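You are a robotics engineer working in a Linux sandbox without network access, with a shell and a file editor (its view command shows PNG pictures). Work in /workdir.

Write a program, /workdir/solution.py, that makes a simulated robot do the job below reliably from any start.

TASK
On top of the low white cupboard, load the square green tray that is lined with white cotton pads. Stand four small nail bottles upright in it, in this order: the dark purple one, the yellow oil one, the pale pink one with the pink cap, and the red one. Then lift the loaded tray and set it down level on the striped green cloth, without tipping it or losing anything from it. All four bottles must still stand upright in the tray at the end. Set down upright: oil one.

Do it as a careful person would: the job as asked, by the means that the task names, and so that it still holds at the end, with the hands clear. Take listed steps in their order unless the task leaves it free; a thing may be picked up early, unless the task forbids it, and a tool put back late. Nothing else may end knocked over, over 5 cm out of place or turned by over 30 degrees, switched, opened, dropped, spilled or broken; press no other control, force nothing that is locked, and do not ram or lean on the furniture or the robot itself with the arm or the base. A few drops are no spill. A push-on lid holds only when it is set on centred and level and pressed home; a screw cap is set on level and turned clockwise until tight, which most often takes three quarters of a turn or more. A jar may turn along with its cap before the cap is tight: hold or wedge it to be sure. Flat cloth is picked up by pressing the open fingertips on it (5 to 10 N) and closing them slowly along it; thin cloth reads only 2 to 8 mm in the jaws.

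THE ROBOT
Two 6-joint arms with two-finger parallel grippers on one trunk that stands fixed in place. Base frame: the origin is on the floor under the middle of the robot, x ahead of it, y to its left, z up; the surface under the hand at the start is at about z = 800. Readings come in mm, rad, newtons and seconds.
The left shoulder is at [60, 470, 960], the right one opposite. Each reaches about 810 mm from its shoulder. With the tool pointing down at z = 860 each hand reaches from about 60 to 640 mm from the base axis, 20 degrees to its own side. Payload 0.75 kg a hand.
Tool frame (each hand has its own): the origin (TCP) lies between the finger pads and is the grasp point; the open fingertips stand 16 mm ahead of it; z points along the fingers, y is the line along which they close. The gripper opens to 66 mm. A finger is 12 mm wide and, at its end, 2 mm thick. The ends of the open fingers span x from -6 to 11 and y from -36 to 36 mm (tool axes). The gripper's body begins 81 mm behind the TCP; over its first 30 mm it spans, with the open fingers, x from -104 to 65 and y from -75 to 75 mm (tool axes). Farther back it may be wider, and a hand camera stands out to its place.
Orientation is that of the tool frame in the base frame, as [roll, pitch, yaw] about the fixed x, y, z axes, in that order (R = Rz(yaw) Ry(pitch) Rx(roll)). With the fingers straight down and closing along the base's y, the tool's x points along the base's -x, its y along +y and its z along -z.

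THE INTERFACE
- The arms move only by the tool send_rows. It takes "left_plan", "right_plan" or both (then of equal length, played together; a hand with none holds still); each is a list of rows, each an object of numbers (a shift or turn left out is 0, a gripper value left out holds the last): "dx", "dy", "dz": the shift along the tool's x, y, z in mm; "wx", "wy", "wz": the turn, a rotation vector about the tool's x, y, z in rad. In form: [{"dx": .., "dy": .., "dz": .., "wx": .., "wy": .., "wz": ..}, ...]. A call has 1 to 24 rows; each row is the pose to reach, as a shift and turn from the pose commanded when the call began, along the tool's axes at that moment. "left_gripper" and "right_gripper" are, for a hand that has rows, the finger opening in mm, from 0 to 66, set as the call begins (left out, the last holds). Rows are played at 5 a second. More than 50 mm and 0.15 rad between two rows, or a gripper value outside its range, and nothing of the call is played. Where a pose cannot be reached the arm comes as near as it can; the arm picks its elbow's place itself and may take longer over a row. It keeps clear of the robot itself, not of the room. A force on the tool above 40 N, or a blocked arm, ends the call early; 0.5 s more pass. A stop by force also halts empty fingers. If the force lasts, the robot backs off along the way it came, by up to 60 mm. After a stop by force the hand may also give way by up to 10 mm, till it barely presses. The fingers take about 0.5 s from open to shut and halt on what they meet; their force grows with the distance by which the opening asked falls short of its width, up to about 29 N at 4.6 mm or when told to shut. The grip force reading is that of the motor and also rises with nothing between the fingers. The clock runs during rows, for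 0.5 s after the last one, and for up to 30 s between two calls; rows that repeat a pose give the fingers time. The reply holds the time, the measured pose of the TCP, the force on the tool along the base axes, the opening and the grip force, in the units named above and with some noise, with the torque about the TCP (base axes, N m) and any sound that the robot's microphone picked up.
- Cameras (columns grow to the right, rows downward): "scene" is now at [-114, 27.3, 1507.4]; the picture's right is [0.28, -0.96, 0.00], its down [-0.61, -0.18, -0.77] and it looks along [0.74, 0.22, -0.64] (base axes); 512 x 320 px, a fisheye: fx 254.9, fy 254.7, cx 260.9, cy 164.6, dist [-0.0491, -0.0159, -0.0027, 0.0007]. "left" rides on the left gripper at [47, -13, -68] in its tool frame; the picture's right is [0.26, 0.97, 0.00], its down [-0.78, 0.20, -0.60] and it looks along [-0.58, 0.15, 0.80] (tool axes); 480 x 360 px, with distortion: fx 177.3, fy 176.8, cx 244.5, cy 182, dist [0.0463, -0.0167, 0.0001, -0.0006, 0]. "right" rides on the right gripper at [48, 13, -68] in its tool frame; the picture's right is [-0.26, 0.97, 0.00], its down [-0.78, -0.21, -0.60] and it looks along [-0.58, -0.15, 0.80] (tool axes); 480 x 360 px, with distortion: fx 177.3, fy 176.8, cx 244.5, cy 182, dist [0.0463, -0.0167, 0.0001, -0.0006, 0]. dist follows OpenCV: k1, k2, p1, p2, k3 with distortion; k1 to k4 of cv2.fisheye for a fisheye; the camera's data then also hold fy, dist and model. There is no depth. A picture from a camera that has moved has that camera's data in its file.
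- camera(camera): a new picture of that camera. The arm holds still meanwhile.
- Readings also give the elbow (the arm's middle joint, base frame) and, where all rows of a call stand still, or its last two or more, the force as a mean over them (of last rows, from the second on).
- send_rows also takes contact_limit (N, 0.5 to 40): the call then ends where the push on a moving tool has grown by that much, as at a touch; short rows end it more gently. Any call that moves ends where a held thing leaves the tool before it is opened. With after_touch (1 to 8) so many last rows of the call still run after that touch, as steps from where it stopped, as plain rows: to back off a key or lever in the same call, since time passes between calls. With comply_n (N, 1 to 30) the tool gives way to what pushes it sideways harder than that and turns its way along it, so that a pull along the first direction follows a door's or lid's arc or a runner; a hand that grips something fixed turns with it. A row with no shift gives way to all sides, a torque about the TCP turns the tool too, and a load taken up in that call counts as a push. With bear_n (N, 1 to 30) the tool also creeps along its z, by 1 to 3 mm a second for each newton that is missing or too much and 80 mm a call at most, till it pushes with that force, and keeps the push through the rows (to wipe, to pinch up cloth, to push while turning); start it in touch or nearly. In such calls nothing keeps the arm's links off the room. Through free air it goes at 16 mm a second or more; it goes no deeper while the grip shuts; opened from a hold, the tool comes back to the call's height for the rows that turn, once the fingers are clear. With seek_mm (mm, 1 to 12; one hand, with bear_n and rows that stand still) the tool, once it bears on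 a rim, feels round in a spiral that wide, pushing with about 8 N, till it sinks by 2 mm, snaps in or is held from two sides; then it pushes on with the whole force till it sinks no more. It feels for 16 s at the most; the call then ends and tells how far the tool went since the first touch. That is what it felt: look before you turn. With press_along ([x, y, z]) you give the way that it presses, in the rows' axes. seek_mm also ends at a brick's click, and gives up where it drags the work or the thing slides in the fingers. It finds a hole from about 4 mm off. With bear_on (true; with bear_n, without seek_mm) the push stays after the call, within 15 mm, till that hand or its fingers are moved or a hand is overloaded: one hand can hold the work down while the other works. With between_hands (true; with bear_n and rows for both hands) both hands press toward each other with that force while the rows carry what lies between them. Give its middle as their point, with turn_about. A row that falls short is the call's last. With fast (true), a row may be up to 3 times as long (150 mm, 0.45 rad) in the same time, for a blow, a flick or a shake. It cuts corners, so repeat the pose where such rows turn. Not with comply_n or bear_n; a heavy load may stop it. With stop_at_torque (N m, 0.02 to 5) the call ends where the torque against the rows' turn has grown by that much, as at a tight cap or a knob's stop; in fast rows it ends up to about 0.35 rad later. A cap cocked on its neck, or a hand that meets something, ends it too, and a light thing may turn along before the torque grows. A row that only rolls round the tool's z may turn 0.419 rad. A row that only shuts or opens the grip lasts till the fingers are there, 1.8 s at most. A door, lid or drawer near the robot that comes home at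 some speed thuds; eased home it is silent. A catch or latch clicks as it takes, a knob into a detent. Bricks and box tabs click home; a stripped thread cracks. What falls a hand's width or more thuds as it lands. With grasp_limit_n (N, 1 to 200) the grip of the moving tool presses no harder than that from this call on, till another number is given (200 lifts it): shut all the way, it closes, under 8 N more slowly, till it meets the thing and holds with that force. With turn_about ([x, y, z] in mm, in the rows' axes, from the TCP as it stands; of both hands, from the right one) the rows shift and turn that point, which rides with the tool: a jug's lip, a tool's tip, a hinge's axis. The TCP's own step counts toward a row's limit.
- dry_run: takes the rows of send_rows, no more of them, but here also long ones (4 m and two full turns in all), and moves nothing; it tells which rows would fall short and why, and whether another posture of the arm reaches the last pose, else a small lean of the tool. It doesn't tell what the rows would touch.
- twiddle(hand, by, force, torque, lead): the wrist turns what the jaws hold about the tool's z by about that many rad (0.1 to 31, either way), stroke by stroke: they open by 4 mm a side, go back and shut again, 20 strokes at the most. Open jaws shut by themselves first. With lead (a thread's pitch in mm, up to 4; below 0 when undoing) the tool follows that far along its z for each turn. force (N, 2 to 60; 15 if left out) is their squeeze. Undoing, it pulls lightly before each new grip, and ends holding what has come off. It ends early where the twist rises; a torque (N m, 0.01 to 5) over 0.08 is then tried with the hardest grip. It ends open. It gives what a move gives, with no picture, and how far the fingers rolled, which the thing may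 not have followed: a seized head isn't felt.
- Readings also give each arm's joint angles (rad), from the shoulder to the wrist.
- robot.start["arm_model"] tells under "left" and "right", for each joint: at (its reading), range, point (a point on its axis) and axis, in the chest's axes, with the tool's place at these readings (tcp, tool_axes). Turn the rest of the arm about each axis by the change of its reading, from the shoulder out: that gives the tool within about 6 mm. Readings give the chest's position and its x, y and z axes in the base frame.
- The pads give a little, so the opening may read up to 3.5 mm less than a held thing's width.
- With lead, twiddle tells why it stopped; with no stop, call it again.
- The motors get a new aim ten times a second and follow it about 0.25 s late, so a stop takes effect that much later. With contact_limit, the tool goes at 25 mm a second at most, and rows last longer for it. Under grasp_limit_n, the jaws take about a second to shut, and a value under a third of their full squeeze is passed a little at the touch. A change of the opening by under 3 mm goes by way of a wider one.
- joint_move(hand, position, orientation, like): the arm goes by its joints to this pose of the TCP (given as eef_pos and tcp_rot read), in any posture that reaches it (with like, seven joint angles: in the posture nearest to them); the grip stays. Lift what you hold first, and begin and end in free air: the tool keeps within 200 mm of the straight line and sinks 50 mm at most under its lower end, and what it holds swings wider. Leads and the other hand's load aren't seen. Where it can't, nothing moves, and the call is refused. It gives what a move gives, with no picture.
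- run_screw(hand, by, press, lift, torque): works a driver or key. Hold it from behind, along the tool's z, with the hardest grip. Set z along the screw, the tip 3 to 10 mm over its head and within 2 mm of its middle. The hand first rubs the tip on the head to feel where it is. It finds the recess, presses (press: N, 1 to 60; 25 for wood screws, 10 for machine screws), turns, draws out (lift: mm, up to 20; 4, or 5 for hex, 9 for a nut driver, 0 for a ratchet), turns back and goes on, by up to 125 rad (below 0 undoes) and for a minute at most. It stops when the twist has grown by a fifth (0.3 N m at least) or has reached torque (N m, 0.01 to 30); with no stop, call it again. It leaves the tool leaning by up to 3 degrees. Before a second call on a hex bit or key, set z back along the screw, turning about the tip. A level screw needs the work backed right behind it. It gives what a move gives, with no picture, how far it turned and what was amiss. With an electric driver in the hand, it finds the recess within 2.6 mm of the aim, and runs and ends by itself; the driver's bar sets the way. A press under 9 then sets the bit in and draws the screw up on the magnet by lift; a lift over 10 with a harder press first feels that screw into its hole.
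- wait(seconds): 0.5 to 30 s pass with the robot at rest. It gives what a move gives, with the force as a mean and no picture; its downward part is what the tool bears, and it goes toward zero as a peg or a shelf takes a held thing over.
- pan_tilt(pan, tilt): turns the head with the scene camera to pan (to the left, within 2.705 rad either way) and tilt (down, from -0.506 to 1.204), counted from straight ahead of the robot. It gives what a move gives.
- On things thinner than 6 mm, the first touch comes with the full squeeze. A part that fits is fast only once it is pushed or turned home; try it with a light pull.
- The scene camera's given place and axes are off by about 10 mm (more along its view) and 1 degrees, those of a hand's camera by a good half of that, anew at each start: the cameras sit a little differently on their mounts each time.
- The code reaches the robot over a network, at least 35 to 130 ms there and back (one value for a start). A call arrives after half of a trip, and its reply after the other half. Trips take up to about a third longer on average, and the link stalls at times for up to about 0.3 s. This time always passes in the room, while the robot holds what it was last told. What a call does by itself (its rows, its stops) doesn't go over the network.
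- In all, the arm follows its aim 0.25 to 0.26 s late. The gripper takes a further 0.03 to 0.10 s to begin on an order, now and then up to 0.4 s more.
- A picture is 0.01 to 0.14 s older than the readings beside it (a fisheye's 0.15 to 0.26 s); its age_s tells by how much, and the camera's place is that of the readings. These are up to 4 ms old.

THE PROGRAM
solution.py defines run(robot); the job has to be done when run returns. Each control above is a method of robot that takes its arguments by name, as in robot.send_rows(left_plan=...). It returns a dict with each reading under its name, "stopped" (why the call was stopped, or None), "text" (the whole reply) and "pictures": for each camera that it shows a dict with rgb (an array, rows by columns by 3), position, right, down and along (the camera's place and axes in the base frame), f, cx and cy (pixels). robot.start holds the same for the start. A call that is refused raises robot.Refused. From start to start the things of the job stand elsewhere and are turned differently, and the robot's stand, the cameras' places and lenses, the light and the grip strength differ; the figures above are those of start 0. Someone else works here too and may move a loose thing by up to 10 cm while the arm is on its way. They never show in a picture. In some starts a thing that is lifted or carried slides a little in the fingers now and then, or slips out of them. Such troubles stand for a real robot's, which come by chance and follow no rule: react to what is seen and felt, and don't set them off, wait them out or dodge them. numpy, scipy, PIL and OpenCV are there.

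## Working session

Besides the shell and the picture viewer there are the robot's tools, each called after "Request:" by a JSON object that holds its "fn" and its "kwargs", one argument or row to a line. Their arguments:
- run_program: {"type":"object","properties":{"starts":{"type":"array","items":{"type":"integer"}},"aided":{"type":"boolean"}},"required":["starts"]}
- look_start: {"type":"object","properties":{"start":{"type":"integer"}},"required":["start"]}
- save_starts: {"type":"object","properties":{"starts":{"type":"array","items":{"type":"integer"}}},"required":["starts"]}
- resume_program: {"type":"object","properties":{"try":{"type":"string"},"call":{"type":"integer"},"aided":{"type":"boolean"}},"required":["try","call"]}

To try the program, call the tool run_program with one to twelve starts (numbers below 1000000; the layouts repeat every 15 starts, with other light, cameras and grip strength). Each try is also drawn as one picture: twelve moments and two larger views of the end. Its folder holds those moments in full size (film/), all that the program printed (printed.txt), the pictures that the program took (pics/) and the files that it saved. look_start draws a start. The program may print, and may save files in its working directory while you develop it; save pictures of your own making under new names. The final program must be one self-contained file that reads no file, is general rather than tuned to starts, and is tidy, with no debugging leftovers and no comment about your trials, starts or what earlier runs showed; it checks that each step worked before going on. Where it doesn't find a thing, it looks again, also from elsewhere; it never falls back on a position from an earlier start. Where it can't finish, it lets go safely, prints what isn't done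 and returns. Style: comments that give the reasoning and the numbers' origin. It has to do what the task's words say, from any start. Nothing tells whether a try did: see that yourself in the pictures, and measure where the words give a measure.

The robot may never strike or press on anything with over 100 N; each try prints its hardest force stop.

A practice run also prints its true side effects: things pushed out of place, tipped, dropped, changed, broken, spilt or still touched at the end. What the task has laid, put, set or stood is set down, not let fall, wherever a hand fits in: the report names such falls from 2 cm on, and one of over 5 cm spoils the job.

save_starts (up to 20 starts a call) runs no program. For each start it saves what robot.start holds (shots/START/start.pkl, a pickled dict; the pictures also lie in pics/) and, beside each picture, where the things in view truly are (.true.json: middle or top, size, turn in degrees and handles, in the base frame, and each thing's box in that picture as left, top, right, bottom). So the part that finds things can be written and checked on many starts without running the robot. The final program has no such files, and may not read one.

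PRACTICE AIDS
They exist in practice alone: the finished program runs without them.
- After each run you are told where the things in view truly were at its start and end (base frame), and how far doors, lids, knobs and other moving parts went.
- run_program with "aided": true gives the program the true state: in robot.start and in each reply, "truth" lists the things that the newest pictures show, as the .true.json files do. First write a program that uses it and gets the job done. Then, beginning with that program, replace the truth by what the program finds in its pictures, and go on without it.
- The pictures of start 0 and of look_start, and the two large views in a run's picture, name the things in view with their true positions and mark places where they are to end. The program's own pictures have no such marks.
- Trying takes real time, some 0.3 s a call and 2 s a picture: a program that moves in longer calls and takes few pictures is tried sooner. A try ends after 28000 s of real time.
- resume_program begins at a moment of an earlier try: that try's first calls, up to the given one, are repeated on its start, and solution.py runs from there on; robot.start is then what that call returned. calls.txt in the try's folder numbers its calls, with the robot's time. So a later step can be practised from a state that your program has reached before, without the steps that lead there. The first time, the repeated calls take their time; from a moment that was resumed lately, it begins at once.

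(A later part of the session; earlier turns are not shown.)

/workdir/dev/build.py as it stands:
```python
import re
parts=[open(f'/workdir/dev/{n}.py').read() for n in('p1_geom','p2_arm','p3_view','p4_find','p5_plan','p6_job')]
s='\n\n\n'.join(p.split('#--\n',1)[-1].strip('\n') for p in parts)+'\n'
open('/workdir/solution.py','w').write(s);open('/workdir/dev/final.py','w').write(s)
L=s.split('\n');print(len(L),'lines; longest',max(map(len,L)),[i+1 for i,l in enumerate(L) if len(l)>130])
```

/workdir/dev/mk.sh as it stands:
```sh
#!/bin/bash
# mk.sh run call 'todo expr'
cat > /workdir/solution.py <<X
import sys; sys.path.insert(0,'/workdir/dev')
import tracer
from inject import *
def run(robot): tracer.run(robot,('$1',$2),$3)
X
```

```bash
cd /workdir/dev; cat p4_find.py; cat inject.py tracer.py
```

```text
from p3_view import *
#--
# ---------------------------------------------------------------- The bottles

# All four bottles have one shape: a round body, a neck, and a tall cap that tapers (heights over the foot, and radii).
BODY_RADIUS, BODY_HIGH, CAP_RADIUS, CAP_MIDDLE, CAP_TOP = 15.0, 33.0, 9.5, 55.0, 75.0
CAP_PROFILE = [35.5, 47.0, 73.3, CAP_TOP], [9.3, 9.35, 7.7, 6.8]
CAP_TAPER = 0.125               # by the profile, the cap is so much thinner for each mm up
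# The liquids' colours, as the angle of (red less green, blue less green). The fourth bottle is told by its pink cap.
LIQUID_HUE, PINK_HUE = {'purple': 0.65, 'oil': -1.3, 'red': 0.0}, 0.8
FALLEN_TILT = 0.65              # beyond this its weight lies outside its foot
# How far a fit may shift and turn a guess: three lengths and three angles.
STANDING, FALLEN = (15, 15, 1.5, 0.01, 0.01, 0.01), (15, 15, 6, 0.12, 0.12, 0.2)


class Bottle:
    """A bottle by the middle of its foot and the direction of its cap."""

    def __init__(self, kind, foot, axis=UP):
        self.kind, self.foot, self.axis = kind, np.asarray(foot, float), unit(axis)
        self.support = 0.0      # how many edges in the pictures bear it out

    def at(self, height):
        return self.foot + np.multiply.outer(height, self.axis)

    def tilt(self):
        return float(np.arccos(np.clip(self.axis[2], -1, 1)))

    def fallen(self):
        return self.tilt() > FALLEN_TILT

    def rests(self, table):
        """Whether it is neither sunk into the cupboard nor afloat: it may stand in the tray on the cloth, or lie on another."""
        return -6 < self.points()[:, 2].min() - table < (35 if self.fallen() else 15)

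    def varied(self, shift, w=(0, 0, 0)):
        """Shifted, and turned about the middle of the cap."""
        axis = turn(w) @ self.axis
        return Bottle(self.kind, self.at(CAP_MIDDLE) + shift - CAP_MIDDLE * axis, axis)

    def placed(self, p, R):
        """The bottle, given in the frame p, R, in the base frame."""
        return Bottle(self.kind, p + R @ self.foot, R @ self.axis)

    def seen_from(self, p, R):
        """The bottle in the frame p, R."""
        return Bottle(self.kind, (self.foot - p) @ R, self.axis @ R)

    def points(self):
        """Four rings on its surface."""
        rings = (BODY_RADIUS, 0), (BODY_RADIUS, BODY_HIGH), (CAP_RADIUS, CAP_MIDDLE), (CAP_RADIUS, CAP_TOP)
        points = [r * heading(a) + h * UP for a in np.arange(12) * np.pi / 6 for r, h in rings]
        return self.foot + points @ levelling(UP, self.axis).T

    def distance(self, points, parts=((BODY_RADIUS, BODY_HIGH), (CAP_RADIUS, CAP_TOP))):
        """From each point to the bottle, taken as two cylinders; below 0 inside."""
        d = points - self.foot
        h = d @ self.axis
        r = np.sqrt(np.maximum((d * d).sum(-1) - h * h, 0))
        gaps = [(r - radius, np.maximum(h - high, -h)) for radius, high in parts]
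        return np.min([np.hypot(np.maximum(a, 0), np.maximum(b, 0)) + np.minimum(np.maximum(a, b), 0) for a, b in gaps], 0)

    def hides(self, points, eye):
        """Which points of its cap the body hides."""
        sight = points[:, None] + np.arange(2, 40, 3.0)[:, None] * unit(eye - points)[:, None]
        return self.distance(sight, [(BODY_RADIUS, BODY_HIGH)]).min(1) < 0

    def outline(self, eye):
        """Points on the cap's outline as seen from eye, 9 on each side and 5 on each end, and the outward direction at each."""
        side = unit(np.cross(self.axis, eye - self.foot))
        near, high = np.cross(side, self.axis), (eye - self.foot) @ self.axis
        h = np.linspace(38, 71, 9)
        r = np.interp(h, *CAP_PROFILE)[:, None]
        points, outward = [self.at(h) + r * side, self.at(h) - r * side], [np.tile(side, (9, 1)), np.tile(-side, (9, 1))]
        a = np.linspace(-0.8, 0.8, 5)[:, None]
        for end, sign in ((0, -1), (-1, 1)):
            h, r = CAP_PROFILE[0][end], CAP_PROFILE[1][end]
            ring = np.sin(a) * side + np.cos(a) * near * (-sign if high > h else sign)
            points.append(self.at(h) + r * ring)
            out = np.cross(np.cross(self.axis, ring), unit(points[-1] - eye))
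            outward.append(unit(out * np.sign(out @ self.axis)[:, None] * sign))
        return np.vstack(points), np.vstack(outward)

    def hue(self, views):
        """The liquid's colour in the views: its hue and its strength."""
        total, n = np.zeros(3), 0
        for view in views:
            side = unit(np.cross(self.axis, view.place - self.foot))
            near = np.cross(side, self.axis)
            if self.fallen():
                points = self.at(np.arange(4.0, 25, 4))[:, None] + np.outer([-9, -3, 3, 9], side)
            else:       # from above, the liquid shows through the shoulder, over the label
                arc = [11 * (np.cos(a) * near + np.sin(a) * side) for a in np.linspace(-1.1, 1.1, 5)]
                points = self.at(np.array([21.0, 24.0, 27.0]))[:, None] + arc
            uv = view.pixels(points).reshape(-1, 2)
            uv = uv[view.shows(uv)]
            total, n = total + sample(view.rgb, uv).sum(0), n + len(uv)
        r, g, b = total / max(n, 1)
        return np.arctan2(b - g, r - g), np.hypot(b - g, r - g) / (r + g + b + 0.1)

    def right_colour(self, views):
        """The pink one is pale, cap and all. The others have some colour, and are nearer to their own hue than to another's."""
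        hue, strength = self.hue(views)
        if self.kind == 'pink':
            caps = [(view, view.pixels(self.at(np.linspace(42, 68, 5)))) for view in views]
            black = np.concatenate([sample(view.black, uv)[view.shows(uv)] for view, uv in caps])
            return strength < 0.1 and (black < 0.6).sum() >= len(black) / 2
        off = {kind: abs(wrap(hue - own)) for kind, own in LIQUID_HUE.items()}
        return strength > 0.04 and min(off, key=off.get) == self.kind and off[self.kind] < 0.7


def fit_cap(views, guess, spread=STANDING, axes=np.eye(3), others=()):
    """Fits the cap's outline, which is much plainer than the glass's. spread: how far the guess may be shifted along,
    and turned about, the axes. Gives the bottle and the views that agree with it."""
    x, spread, bottle = np.zeros(6), np.array(spread, float), guess
    for reach in (6.0, 3.0, 1.5):       # how many mm each round seeks the edges
        found = []
        for view in views:
            points, outward = bottle.outline(view.place)
            uv = view.pixels(points)
            step = view.pixels(points + outward) - uv
            scale, normal = np.median(np.linalg.norm(step, axis=1)), unit(step)
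            shown = view.shows(uv) & ~bottle.hides(points, view.place) & ~view.behind(points, others)
            if shown.sum() < 10:
                continue
            # The pink cap's pale top counts as much as its side, and so does the side that the fingers shade black.
            image = np.maximum(np.minimum(1.4 * view.pink, 1), view.black) if guess.kind == 'pink' else view.black
            blends = sample(image, uv + 3 * normal) > 0.62      # against a deep shadow no edge can be asked for
            span = max(reach * scale, 1.5)
            uv, score = find_edges(image, uv, normal, span, lambda a, fall, b: fall * (a > 0.4) * (a - b > 0.15))
            shown &= (score > 0.04) | ~blends
            found.append((view, shown & (score > 0.04), uv, normal, shown, scale))
        if sum(f[1].sum() for f in found) < 8:
            return guess, []

        def misses(x):
            varied = guess.varied(axes @ x[:3], axes @ x[3:])
            return [((v.pixels(varied.outline(v.place)[0]) - uv) * n).sum(1)[ok] for v, ok, uv, n, *_ in found]
        x = robust_fit(lambda x: np.concatenate(misses(x)), x, spread, reach / 2)
        bottle = guess.varied(axes @ x[:3], axes @ x[3:])
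    # A view agrees if most of what it shows of the outline is met within 0.75 mm or a good pixel, on both sides and on an end.
    agree = []
    for (view, ok, _, _, shown, scale), miss in zip(found, misses(x)):
        close = np.zeros(len(ok), bool)
        close[ok] = np.abs(miss) < max(1.3, 0.75 * scale)
        met, asked = np.add.reduceat([close, shown], [0, 9, 18, 23], axis=1, dtype=int)
        if met.sum() >= max(0.6 * asked.sum(), 8) and (met[:2] >= np.minimum(asked[:2] // 2, 3)).all() and met[2:].max() >= 3:
            agree.append(view)
            bottle.support += np.exp(-miss ** 2).sum()
    return bottle, agree


def cap_scores(views, kind, feet, axis):
    """For each of feet: how much the views show a cap there, and none beside it or past its ends. Far views count less."""
    total, count, middle = 0, 0, feet + CAP_MIDDLE * axis
    for view in views:
        sight = unit(view.place - middle)
        side = unit(np.cross(axis, sight))
        up = np.cross(sight, side)
        # Half the cap's length as seen: its ends are discs, which add to it when seen from above.
        half = 19.8 * (up @ axis)[..., None] * up + 8 * np.abs(sight @ axis)[..., None] * up
        image = view.pink if kind == 'pink' else view.black

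        def at(offset):
            uv = view.pixels(middle + offset).astype(np.float32)
            return cv2.remap(image, uv[..., 0], uv[..., 1], cv2.INTER_LINEAR), view.shows(uv)
        inside, shown = zip(*map(at, (half - 4 * up, 4 * up - half, 5 * side, -5 * side)))
        outside = [value * seen for value, seen in map(at, (half + 4 * up, -4 * up - half, 14 * side, -14 * side))]
        shown = np.all(shown, 0) * 250 / np.maximum(np.linalg.norm(middle - view.place, axis=-1), 250)
        total = total + shown * np.clip((np.min(inside, 0) + np.mean(inside, 0)) / 2 - np.mean(outside, 0), 0, 1)
        count = count + shown
    return (total / (count + 0.5)).astype(np.float32)


def attitudes(rests, step):
    """Each (height of the foot, rise of the axis), turned all round in steps of so many degrees."""
    return [(height, np.cos(rise) * heading(a) + np.sin(rise) * UP)
            for height, rise in rests for a in np.radians(np.arange(0, 360, step))]


UPRIGHT = [(0.0, UP)]
FLAT = attitudes([(BODY_RADIUS, 0.0)], 15)
# On the tray's wall a bottle can rest with its cap, its shoulder or its foot, or lean against it.
PROPPED = attitudes([(16, 0.14), (15, 0.36), (27, -0.26)], 15) + attitudes([(7, 1.15)], 30)


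def guess_bottles(views, kind, table, near=None, radius=40, ways=UPRIGHT, others=()):
    """Places of a bottle with the right colour, the likeliest first: anywhere, or with its cap within radius of near."""
    xs, ys = (MAP_X, MAP_Y) if near is None else (c + np.arange(-radius, radius + 1, MAP_STEP) for c in near[:2])
    grid, guesses = level_grid(xs, ys, table), []
    for height, axis in ways:
        feet = grid + height * UP - CAP_MIDDLE * axis * [1, 1, 0]
        score = cap_scores(views, kind, feet, axis)
        peaks = (score == cv2.dilate(score, np.ones((7, 7), np.uint8))) & (score > 0.12)
        guesses += [(s, Bottle(kind, foot, axis)) for s, foot in zip(score[peaks], feet[peaks])]
    for _, guess in sorted(guesses, key=lambda g: -g[0])[:60 * len(ways)]:
        inside = guess.at(np.array([BODY_HIGH / 2, CAP_MIDDLE]))
        if all(b.distance(inside).min() > 0 for b in others) and guess.right_colour(views):
            yield guess


def seek_bottle(views, kind, table, near=None, radius=40, ways=UPRIGHT, others=()):
    """Of the guesses that two views agree on (or the only one), the best borne out; else None."""
    found = []
    for guess in islice(guess_bottles(views, kind, table, near, radius, ways, others), 6 if ways is UPRIGHT else 24):
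        bottle, agree = fit_cap(views, guess, STANDING if guess.tilt() == 0 else FALLEN, others=others)
        if len(agree) >= min(2, len(views)) and bottle.rests(table) and bottle.right_colour(agree):
            # The pink cap looks much the same from either end; the body's faint pink tells which way it lies.
            hue, strength = bottle.hue(agree)
            pinkish = min(strength, 0.025) * np.cos(hue - PINK_HUE) if kind == 'pink' else 0
            found.append((bottle.support * (1 + 15 * pinkish), bottle))
    return max(found, key=lambda f: f[0])[1] if found else None
from p6_job import *
def adopt(job):
    """takes the arms' readings as they are (a foreign run's moment), after a stop"""
    r=job.hand.robot.wait(seconds=0.5)
    for h in(job.hand,job.watcher):
        h.take(r);h.aim=h.q.copy()
def after_stop():
    def todo(job):
        adopt(job);job.upset=True
        return job.do()
    return todo
def drop_on_wall(side,along,off):
    """drops the held bottle with its axis off mm outside the wall that faces side (base frame)"""
    def todo(job):
        n=max(SIDES@job.tray[1].T,key=lambda n:n@side)
        job.carry(job.tray[0]+n*(WALL+off)+along*np.cross(UP,n)+2*UP)
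        job.hand.hold(6,grip=50)
        job.upset=True
        return job.do()
    return todo
def drop_tray(part,lift=TRAY_LIFT,limit=None):
    """lets the lifted tray go part of the way to the cloth; limit: first weakens the grip so that it pivots"""
    def todo(job):
        hand=job.hand
        hand.move(hand.pose()[0]+lift*UP,step=5,free=False)
        p,yaw=job.hanging()
        if part:hand.move(hand.pose()[0]+part*(job.cloth[0]-p)*[1,1,0],step=10,free=False)
        try:
            if limit:
                r=hand.robot.send_rows(right_plan=[{'dx':0}]*8,right_gripper=0,grasp_limit_n=limit)
                r=hand.robot.send_rows(right_plan=[{'dx':0}]*2,right_gripper=5,grasp_limit_n=200)
            hand.hold(3,grip=5);hand.hold(3,grip=0)
        except Mishap: pass
        job.upset=True
        return job.do()
    return todo
def refind(**was):
    def todo(job):
        for k,p in was.items(): job.bottles[k]=Bottle(k,np.r_[p,job.table+5])
        job.upset=True
        return job.do()
    return todo
def shuffled(job):
    """as if things had been moved: the beliefs are shifted by 60 to 100 mm"""
    import tracer
    rng=np.random.default_rng(int(abs(job.hand.q.sum())*1e4));done=set();load0,wall0,grip0=job.load,job.take_wall,job.wall_grip
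    def way(p,ok):
        while True:
            d=rng.uniform(60,100)*heading(rng.uniform(0,2*np.pi))
            if ok(p+d):return d
    def free(p):return min(apart(p,q) for q in job.places)<25
    tray_at=rng.choice(['purple','oil','pink'])
    def load(kind):
        if kind not in done:
            done.add(kind);b=job.bottles[kind]
            if kind==tray_at:
                d=way(job.tray[0],lambda p:free(p) and off_middle(p,job.cloth)>120);job.take_tray(job.tray[0]+d,bearing(job.tray[1][:,0])+.3);tracer.say('SHIFT tray',d)
            else:
                d=way(b.foot,lambda p:free(p) and off_middle(p,job.tray)>70);job.bottles[kind]=Bottle(kind,b.foot+d);tracer.say('SHIFT',kind,d)
        return load0(kind)
    def wall_grip(bottles):
        if bottles and 'tray' not in done:
            done.add('tray');d=way(job.tray[0],free);job.take_tray(job.tray[0]+d,bearing(job.tray[1][:,0]));tracer.say('SHIFT loaded tray',d)
            bottles=list(job.bottles.values())
        elif bottles and 'cloth' not in done:
            done.add('cloth');d=np.array([0,rng.uniform(60,100),0]);job.cloth=job.cloth[0]+d,job.cloth[1];tracer.say('SHIFT cloth',d)
        return grip0(bottles)
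    job.load,job.wall_grip=load,wall_grip
    return job.do()
def weaken(limits):
    def todo(job):
        import tracer
        hand=job.hand
        hand.move(hand.pose()[0]+TRAY_LIFT*UP,step=5,free=False)
        for limit in limits:
            r=hand.robot.send_rows(right_plan=[{'dx':0}]*4,right_gripper=0,grasp_limit_n=limit);hand.take(r)
            s=job.pinch.sag(hand.look());t=hand.robot.T['cotton pad tray']
            tracer.say('limit',limit,'w',hand.width,'sq',hand.squeeze,'sag',np.degrees(s),'true',t['tilt'],t['centre'],r['stopped'])
            if t['tilt']>9:break
        r=hand.robot.send_rows(right_plan=[{'dx':0}]*2,right_gripper=0,grasp_limit_n=200);hand.take(r)
        s=job.pinch.sag(hand.look());t=hand.robot.T['cotton pad tray']
        tracer.say('limit off w',hand.width,'sq',hand.squeeze,'sag',np.degrees(s),'true',t['tilt'],t['centre'],r['stopped'])
        job.upset=True
        return job.do()
    return todo
def shallow(rises):
    def todo(job):
        import tracer
        hand=job.hand;p0,R0=hand.pose();Rt=R0@job.pinch.R
        for rise in rises:
            hand.hold(4,4.5);hand.move(p0+rise*UP,R0,step=3,within=.7);hand.hold(5,0)
            job.pinch=Pinch(hand.look(),(job.tray[0],Rt),job.bottles.values());tip=(hand.pose()[0]+hand.pose()[1]@FINGER_END)[2]-job.table
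            try:hand.move(hand.pose()[0]+TRAY_LIFT*UP,step=5,free=False)
            except Mishap as e:tracer.say(str(e));break
            s=job.pinch.sag(hand.look());t=hand.robot.T['cotton pad tray']
            tracer.say('tip',tip,'w',job.pinch.width,hand.width,'sq',hand.squeeze,'sag',np.degrees(s),'true',t['tilt'],t['centre'])
            if t['tilt']>9:break
            hand.move(p0+(rise+8)*UP,R0,step=5,free=False);hand.move(p0+(rise-1)*UP,R0,step=3,free=False)
        job.upset=True
        return job.do()
    return todo
"""dev wrapper: prints what Job does next to the truth"""
from p6_job import *
import p6_job,pickle,traceback
from spy import Spy
N=dict(purple='plum polish bottle',oil='cuticle oil bottle',pink='pink gel bottle',red='red polish bottle',tray='cotton pad tray',cloth='small terry cloth')
def f(x):
    if isinstance(x,np.ndarray): return '('+','.join('%.1f'%v for v in x)+')'
    return '%.1f'%x if isinstance(x,(float,np.floating)) else str(x)
LOG=open('trace.txt','w')
def say(*a): LOG.write(' '.join(map(f,a))+'\n');LOG.flush()
def foot(t,k):
    return np.array(t['centre'])-[0,0,23 if k in ORDER else 6 if k=='tray' else 3]
def snap(job):
    return pickle.dumps(({h.side:{k:v for k,v in h.__dict__.items() if k not in('robot','reply')} for h in(job.hand,job.watcher)},{k:v for k,v in job.__dict__.items() if k not in('hand','watcher','fit') and not callable(v)}))
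def restore(job,robot,path,call):
    S=pickle.load(open(path,'rb'));H,k=pickle.loads(S[call])
    for h in(job.hand,job.watcher):h.__dict__.update(H[h.side])
    job.__dict__.update({a:b for a,b in k.items() if a in job.__dict__})
    if job.pinch and not hasattr(job.pinch,'width'):job.pinch.width=job.hand.width
    if job.ready and job.first is None:   # an older snapshot
        k0=pickle.loads(S[min(S)])[1];now=job.bottles,job.tray;job.bottles,job.tray=k0['bottles'],k0['tray']
        if job.bottles['purple'].foot[0]<job.cloth[0][0]+100 or job.loaded('purple'):
            job.bottles={k:Bottle(k,job.cloth[0]+d) for k,d in zip(ORDER,([118,162,0],[118,262,0],[73,352,0],[-37,362,0]))}
        yaw=bearing(job.tray[1][:,0]);job.square=yaw+np.clip(wrap(bearing(job.cloth[1][:,0])-yaw,np.pi/2),-MOST_TURN,MOST_TURN)
        job.mark_out();job.bottles,job.tray=now
SAGS=[];_sag=Pinch.sag
def sag(self,v):
    r=_sag(self,v);SAGS.append(np.degrees(r));return r
Pinch.sag=sag
def run(robot,resume=None,todo=None):
    robot=Spy(robot);T=robot.T;S={}
    if resume:
        robot.start=pickle.load(open(f'/workdir/runs/{resume[0]}/log.pkl','rb'))[0]
    job=Job(robot)
    if resume: restore(job,robot,f'/workdir/runs/{resume[0]}/snaps.pkl',resume[1])
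    def clock():return next((r['clock'] for n,a,r in robot.log[::-1] if 'clock' in r),0)
    def tr(k):
        t=T.get(N[k]);return '' if not t else f"true {f(foot(t,k))} tilt {t.get('tilt')} yaw {t.get('yaw')}"
    def wrapm(name,after):
        m=getattr(job,name,None)
        if m is None:return
        def g(*a,**k):
            try:r=m(*a,**k)
            except Mishap as e:
                if not hasattr(e,'said'):say(len(robot.log),name,'MISHAP',str(e)[:200]);e.said=1
                raise
            S[len(robot.log)]=snap(job)
            if after:say(len(robot.log),'%.0fs'%clock(),name,*after(r,*a))
            return r
        setattr(job,name,g)
    def err(k,p): return p-foot(T[N[k]],k)-(job.table-800)*UP if N[k] in T else p
    def world():
        h=job.held;p,R=job.hand.pose();b=Bottle(h.kind,p+R@h.foot,R@h.axis);return [h.kind,'tool',h.foot,'err',err(h.kind,b.foot),'tilt',np.degrees(b.tilt()),tr(h.kind),'w',job.hand.width]
    def every():return ['tray',err('tray',job.tray[0]),'cloth',err('cloth',job.cloth[0])]+[err(k,job.bottles[k].foot) for k in ORDER]
    wrapm('get_ready',lambda r:['z',job.table]+every()+[np.degrees(job.hand.offset)])
    wrapm('survey',lambda r:every()+[job.stood,job.fallen(),job.lost,tr('tray')])
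    wrapm('pick',lambda r,k:world());wrapm('in_hand',lambda r:world())
    wrapm('load',lambda r,k:[k,'in tray',(job.bottles[k].foot-job.tray[0])@job.tray[1],'err',err(k,job.bottles[k].foot),tr(k),'tray',err('tray',job.tray[0]),tr('tray')])
    wrapm('take_wall',lambda r,*a:['tip',job.hand.pose()[0]+job.hand.pose()[1]@FINGER_END-job.table*UP,job.hand.width,job.hand.squeeze,tr('tray')])
    wrapm('check_pinch',lambda r,*a:['tip',job.hand.pose()[0]+job.hand.pose()[1]@FINGER_END-job.table*UP,job.hand.width,job.hand.squeeze,tr('tray'),[T[N[k]]['tilt'] for k in ORDER if N[k] in T],'sag',SAGS[-1]])
    wrapm('see_tray',lambda r,v:[r,len(v),err('tray',job.tray[0])]);wrapm('free_hand',lambda r:[]);wrapm('carry_tray',None);wrapm('set_down',None);wrapm('carry',None);wrapm('right_up',None);wrapm('make_way',None);wrapm('move_fallen',lambda r,k:[k,r,job.bottles[k].at(23),job.bottles[k].axis*100,tr(k)]);wrapm('take_fallen',lambda r,*a:world());wrapm('put_down',None)
    try: todo(job) if todo else job.do();say('RESULT',job.left_to_do(),job.upset)
    except Exception as e:
        say(traceback.format_exc());print(repr(e))
    for i,(n,a,r) in enumerate(robot.log):
        if r.get('stopped'):say('STOP',i+1,r['stopped'][:150])
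    open('state.pkl','wb').write(snap(job));pickle.dump(S,open('snaps.pkl','wb'))
    robot.save()
```

```bash
cd /workdir/dev; cat ../runs/039_start26/trace.txt | cut -c1-200 | tail -14; ./mk.sh 039_start26 184 'drop_tray(0.3)'; cat ../solution.py
```

```text
156 294s in_hand red tool (34.4,0.0,62.2) err (2.8,-3.9,-0.2) tilt 0.2 true (431.0,-53.0,823.0) tilt 1 yaw -57.0 w 17.3
157 294s see_tray True 2 (2.2,-2.7,0.0)
163 304s load red in tray (-6.2,23.9,0.8) err (2.3,-2.7,-1.2) true (430.0,-51.0,802.0) tilt 1 yaw -57.0 tray (2.2,-2.7,0.0) true (436.0,-75.0,800.0) tilt 0 yaw -1.0
168 314s see_tray True 2 (0.5,-2.6,0.0)
170 318s survey tray (0.5,-2.6,0.0) cloth (2.0,-3.0,0.0) (1.6,-3.4,-1.6) (2.9,-3.0,-1.8) (2.3,-3.3,-1.4) (2.3,-2.9,-1.8) 4 [] [] true (436.0,-75.0,800.0) tilt 0 yaw -1.0
176 331s see_tray True 2 (2.1,-2.5,0.0)
184 346s take_wall tip (374.7,-80.2,1.9) 0.7 21.0 true (437.0,-74.0,800.0) tilt 0 yaw 0.0
186 350s check_pinch tip (373.1,-81.4,34.4) 0.7 21.1 true (436.0,-75.0,832.0) tilt 1 yaw -1.0 [1, 1, 1, 1] sag 0.4
188 353s check_pinch tip (369.7,-140.3,36.0) 0.7 21.2 true (432.0,-134.0,835.0) tilt 1 yaw 0.0 [1, 0, 1, 0] sag 0.7
190 357s check_pinch tip (367.8,-200.1,36.6) 0.7 20.9 true (431.0,-194.0,836.0) tilt 1 yaw 0.0 [1, 0, 1, 0] sag 0.8
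192 360s check_pinch tip (364.2,-256.8,35.9) 0.7 21.8 true (427.0,-250.0,835.0) tilt 0 yaw 0.0 [0, 0, 0, 1] sag 0.8
206 390s see_tray True 2 (0.4,-2.9,0.0)
208 394s survey tray (0.4,-2.9,0.0) cloth (2.0,3.0,0.0) (0.7,-2.9,-2.6) (0.2,-2.7,-2.4) (1.0,-3.5,-2.3) (1.0,-2.5,-2.2) 4 [] [] true (427.0,-249.0,805.0) tilt 0 yaw 0.0
RESULT [] False
import sys; sys.path.insert(0,'/workdir/dev')
import tracer
from inject import *
def run(robot): tracer.run(robot,('039_start26',184),drop_tray(0.3))
```

Request:
{"fn": "resume_program", "kwargs": {
  "try": "039_start26",
  "call": 184,
  "aided": true
}}

```text
start 26: the program ran to its end; ended at 460 s after 57 calls; force stops 0; side effects: none; picture: runs/042_start26/film.png
truly, at the start (base frame, mm): plum polish bottle middle [545.0, -90.0, 823.0], turned -90.0 degrees; pad tray top [436.0, -75.0, 804.0], turned -1.0 degrees; cuticle oil bottle middle [545.0, 10.0, 823.0], turned -90.0 degrees; pink gel bottle middle [500.0, 100.0, 823.0], turned -90.0 degrees; red polish bottle middle [390.0, 110.0, 823.0], turned -90.0 degrees; cotton pad tray middle [436.0, -75.0, 806.0], turned -1.0 degrees; small terry cloth middle [427.0, -252.0, 803.0], its own corners [[328.0, -148.0, 803.0], [322.0, -346.0, 803.0], [521.0, -352.0, 803.0], [527.0, -155.0, 803.0]], 100% lying open; cotton pad middle [409.0, -101.0, 802.0], its own corners [[379.0, -124.0, 802.0], [429.0, -127.0, 802.0], [439.0, -77.0, 802.0], [389.0, -75.0, 802.0]], 100% lying open; red polish brush middle [390.0, 110.0, 841.0], turned -90.0 degrees; cotton pad middle [410.0, -40.0, 802.0], its own corners [[382.0, -67.0, 802.0], [432.0, -64.0, 802.0], [437.0, -14.0, 802.0], [386.0, -17.0, 802.0]], 100% lying open; spray bottle trigger middle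 [363.0, 310.0, 1025.0], turned to -0.0 degrees (shut 0.0, open 20.0); cotton pad middle [469.0, -101.0, 802.0], its own corners [[440.0, -127.0, 802.0], [491.0, -126.0, 802.0], [498.0, -76.0, 802.0], [447.0, -76.0, 802.0]], 100% lying open; plum polish brush middle [545.0, -90.0, 841.0], turned -90.0 degrees; cotton pad middle [469.0, -41.0, 802.0], its own corners [[443.0, -69.0, 802.0], [493.0, -64.0, 802.0], [495.0, -13.0, 802.0], [445.0, -18.0, 802.0]], 100% lying open; cuticle oil brush middle [545.0, 10.0, 841.0], turned -90.0 degrees; pink gel brush middle [500.0, 100.0, 841.0], turned -90.0 degrees
truly, at the end (base frame, mm): plum polish bottle middle [382.0, -287.0, 830.0], turned -80.0 degrees; pad tray top [428.0, -249.0, 809.0], turned -1.0 degrees; cuticle oil bottle middle [425.0, -268.0, 830.0], turned -104.0 degrees; pink gel bottle middle [383.0, -204.0, 830.0], turned -106.0 degrees; red polish bottle middle [423.0, -220.0, 830.0], turned -50.0 degrees; cotton pad tray middle [428.0, -249.0, 811.0], turned -1.0 degrees; small terry cloth middle [428.0, -252.0, 803.0], its own corners [[329.0, -148.0, 803.0], [322.0, -345.0, 803.0], [521.0, -352.0, 803.0], [527.0, -155.0, 803.0]], 100% lying open; plum polish brush middle [382.0, -287.0, 848.0], turned -80.0 degrees; cuticle oil brush middle [425.0, -268.0, 848.0], turned -104.0 degrees; pink gel brush middle [383.0, -204.0, 848.0], turned -106.0 degrees; red polish brush middle [423.0, -220.0, 848.0], turned -50.0 degrees; spray bottle middle [400.0, 310.0, 935.0], turned 0.0 degrees; cotton pad middle [401.0, -275.0, 807.0], its own corners [[371.0, -299.0, 807.0], [421.0, -302.0, 807.0], [432.0, -252.0, 807.0], [381.0, -249.0, 807.0]], 100% lying open; cotton pad middle [402.0, -218.0, 807.0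], its own corners [[375.0, -245.0, 807.0], [426.0, -242.0, 807.0], [429.0, -191.0, 807.0], [379.0, -195.0, 807.0]], 100% lying open; cotton pad middle [470.0, -271.0, 807.0], its own corners [[436.0, -290.0, 807.0], [486.0, -299.0, 807.0], [503.0, -253.0, 807.0], [454.0, -242.0, 807.0]], 100% lying open; cotton pad middle [466.0, -218.0, 807.0], its own corners [[441.0, -247.0, 807.0], [491.0, -240.0, 807.0], [491.0, -189.0, 807.0], [441.0, -196.0, 807.0]], 100% lying open
truly, parts that move: spray bottle trigger turns from 0 (shut) to 20 (open) degrees: -0 at the start, -0 to -0 on the way, -0 at the end
The four bottles stand in the tray, and the tray stands on the cloth.
```

```bash
cd /workdir; cut -c1-220 runs/042_start26/trace.txt; cat runs/042_start26/printed.txt
```

```text
5 359s free_hand
12 372s see_tray True 2 (1.0,-2.9,-3.0)
14 375s survey tray (1.0,-2.9,-3.0) cloth (2.0,-3.0,0.0) (1.6,-3.4,-2.5) (3.2,-3.7,-2.3) (2.3,-3.2,-2.5) (2.2,-2.3,-2.4) 4 [] [] true (431.0,-127.0,803.0) tilt 3 yaw -1.0
19 384s see_tray True 2 (1.3,-2.8,-3.0)
21 388s survey tray (1.3,-2.8,-3.0) cloth (2.0,-3.0,0.0) (1.7,-3.7,-2.5) (3.3,-3.6,-2.4) (2.3,-2.2,-2.7) (2.2,-1.8,-2.4) 4 [] [] true (431.0,-127.0,803.0) tilt 3 yaw -1.0
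27 401s see_tray True 2 (2.4,-3.2,-3.0)
35 416s take_wall tip (370.5,-129.4,3.1) 0.4 20.6 true (433.0,-126.0,804.0) tilt 2 yaw 0.0
37 420s check_pinch tip (369.2,-129.0,39.1) 0.4 20.6 true (432.0,-126.0,839.0) tilt 2 yaw 0.0 [2, 2, 3, 2] sag 0.6
39 423s check_pinch tip (366.7,-191.4,37.3) 0.4 21.0 true (430.0,-188.0,838.0) tilt 2 yaw 0.0 [2, 2, 3, 2] sag 0.7
41 427s check_pinch tip (364.7,-253.6,37.1) 0.7 20.8 true (428.0,-250.0,832.0) tilt 3 yaw 0.0 [3, 3, 4, 3] sag 4.8
55 457s see_tray True 2 (0.6,-2.6,0.0)
57 460s survey tray (0.6,-2.6,0.0) cloth (1.0,0.0,0.0) (0.2,-3.3,-2.1) (0.9,-3.1,-1.6) (0.9,-3.2,-2.2) (1.0,-1.7,-1.9) 4 [] [] true (428.0,-249.0,805.0) tilt 0 yaw -1.0
RESULT [] False
The four bottles stand in the tray, and the tray stands on the cloth.
```

```bash
cd /workdir/dev; python3 build.py; cd ..; python3 -m pyflakes solution.py 2>&1 | head; python3 - <<'E'
import ast,re,collections
s=open('/workdir/solution.py').read();t=ast.parse(s)
names=collections.Counter(re.findall(r'[A-Za-z_]\w*',s))
defs=set()
for n in ast.walk(t):
    if isinstance(n,(ast.FunctionDef,ast.ClassDef)):defs.add(n.name)
    if isinstance(n,ast.Name) and isinstance(n.ctx,ast.Store):defs.add(n.id)
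    if isinstance(n,ast.Attribute) and isinstance(n.ctx,ast.Store):defs.add(n.attr)
print([d for d in defs if names[d]<2])
print([l for l in s.split('\n') if re.search(r'\b(trial|start \d|run \d|debug|truth|open\(|import sys)',l)])
E
cp dev/final.py dev/final_043.py
```

```text
1875 lines; longest 130 []
python3.13: No module named pyflakes
['run']
[]
```

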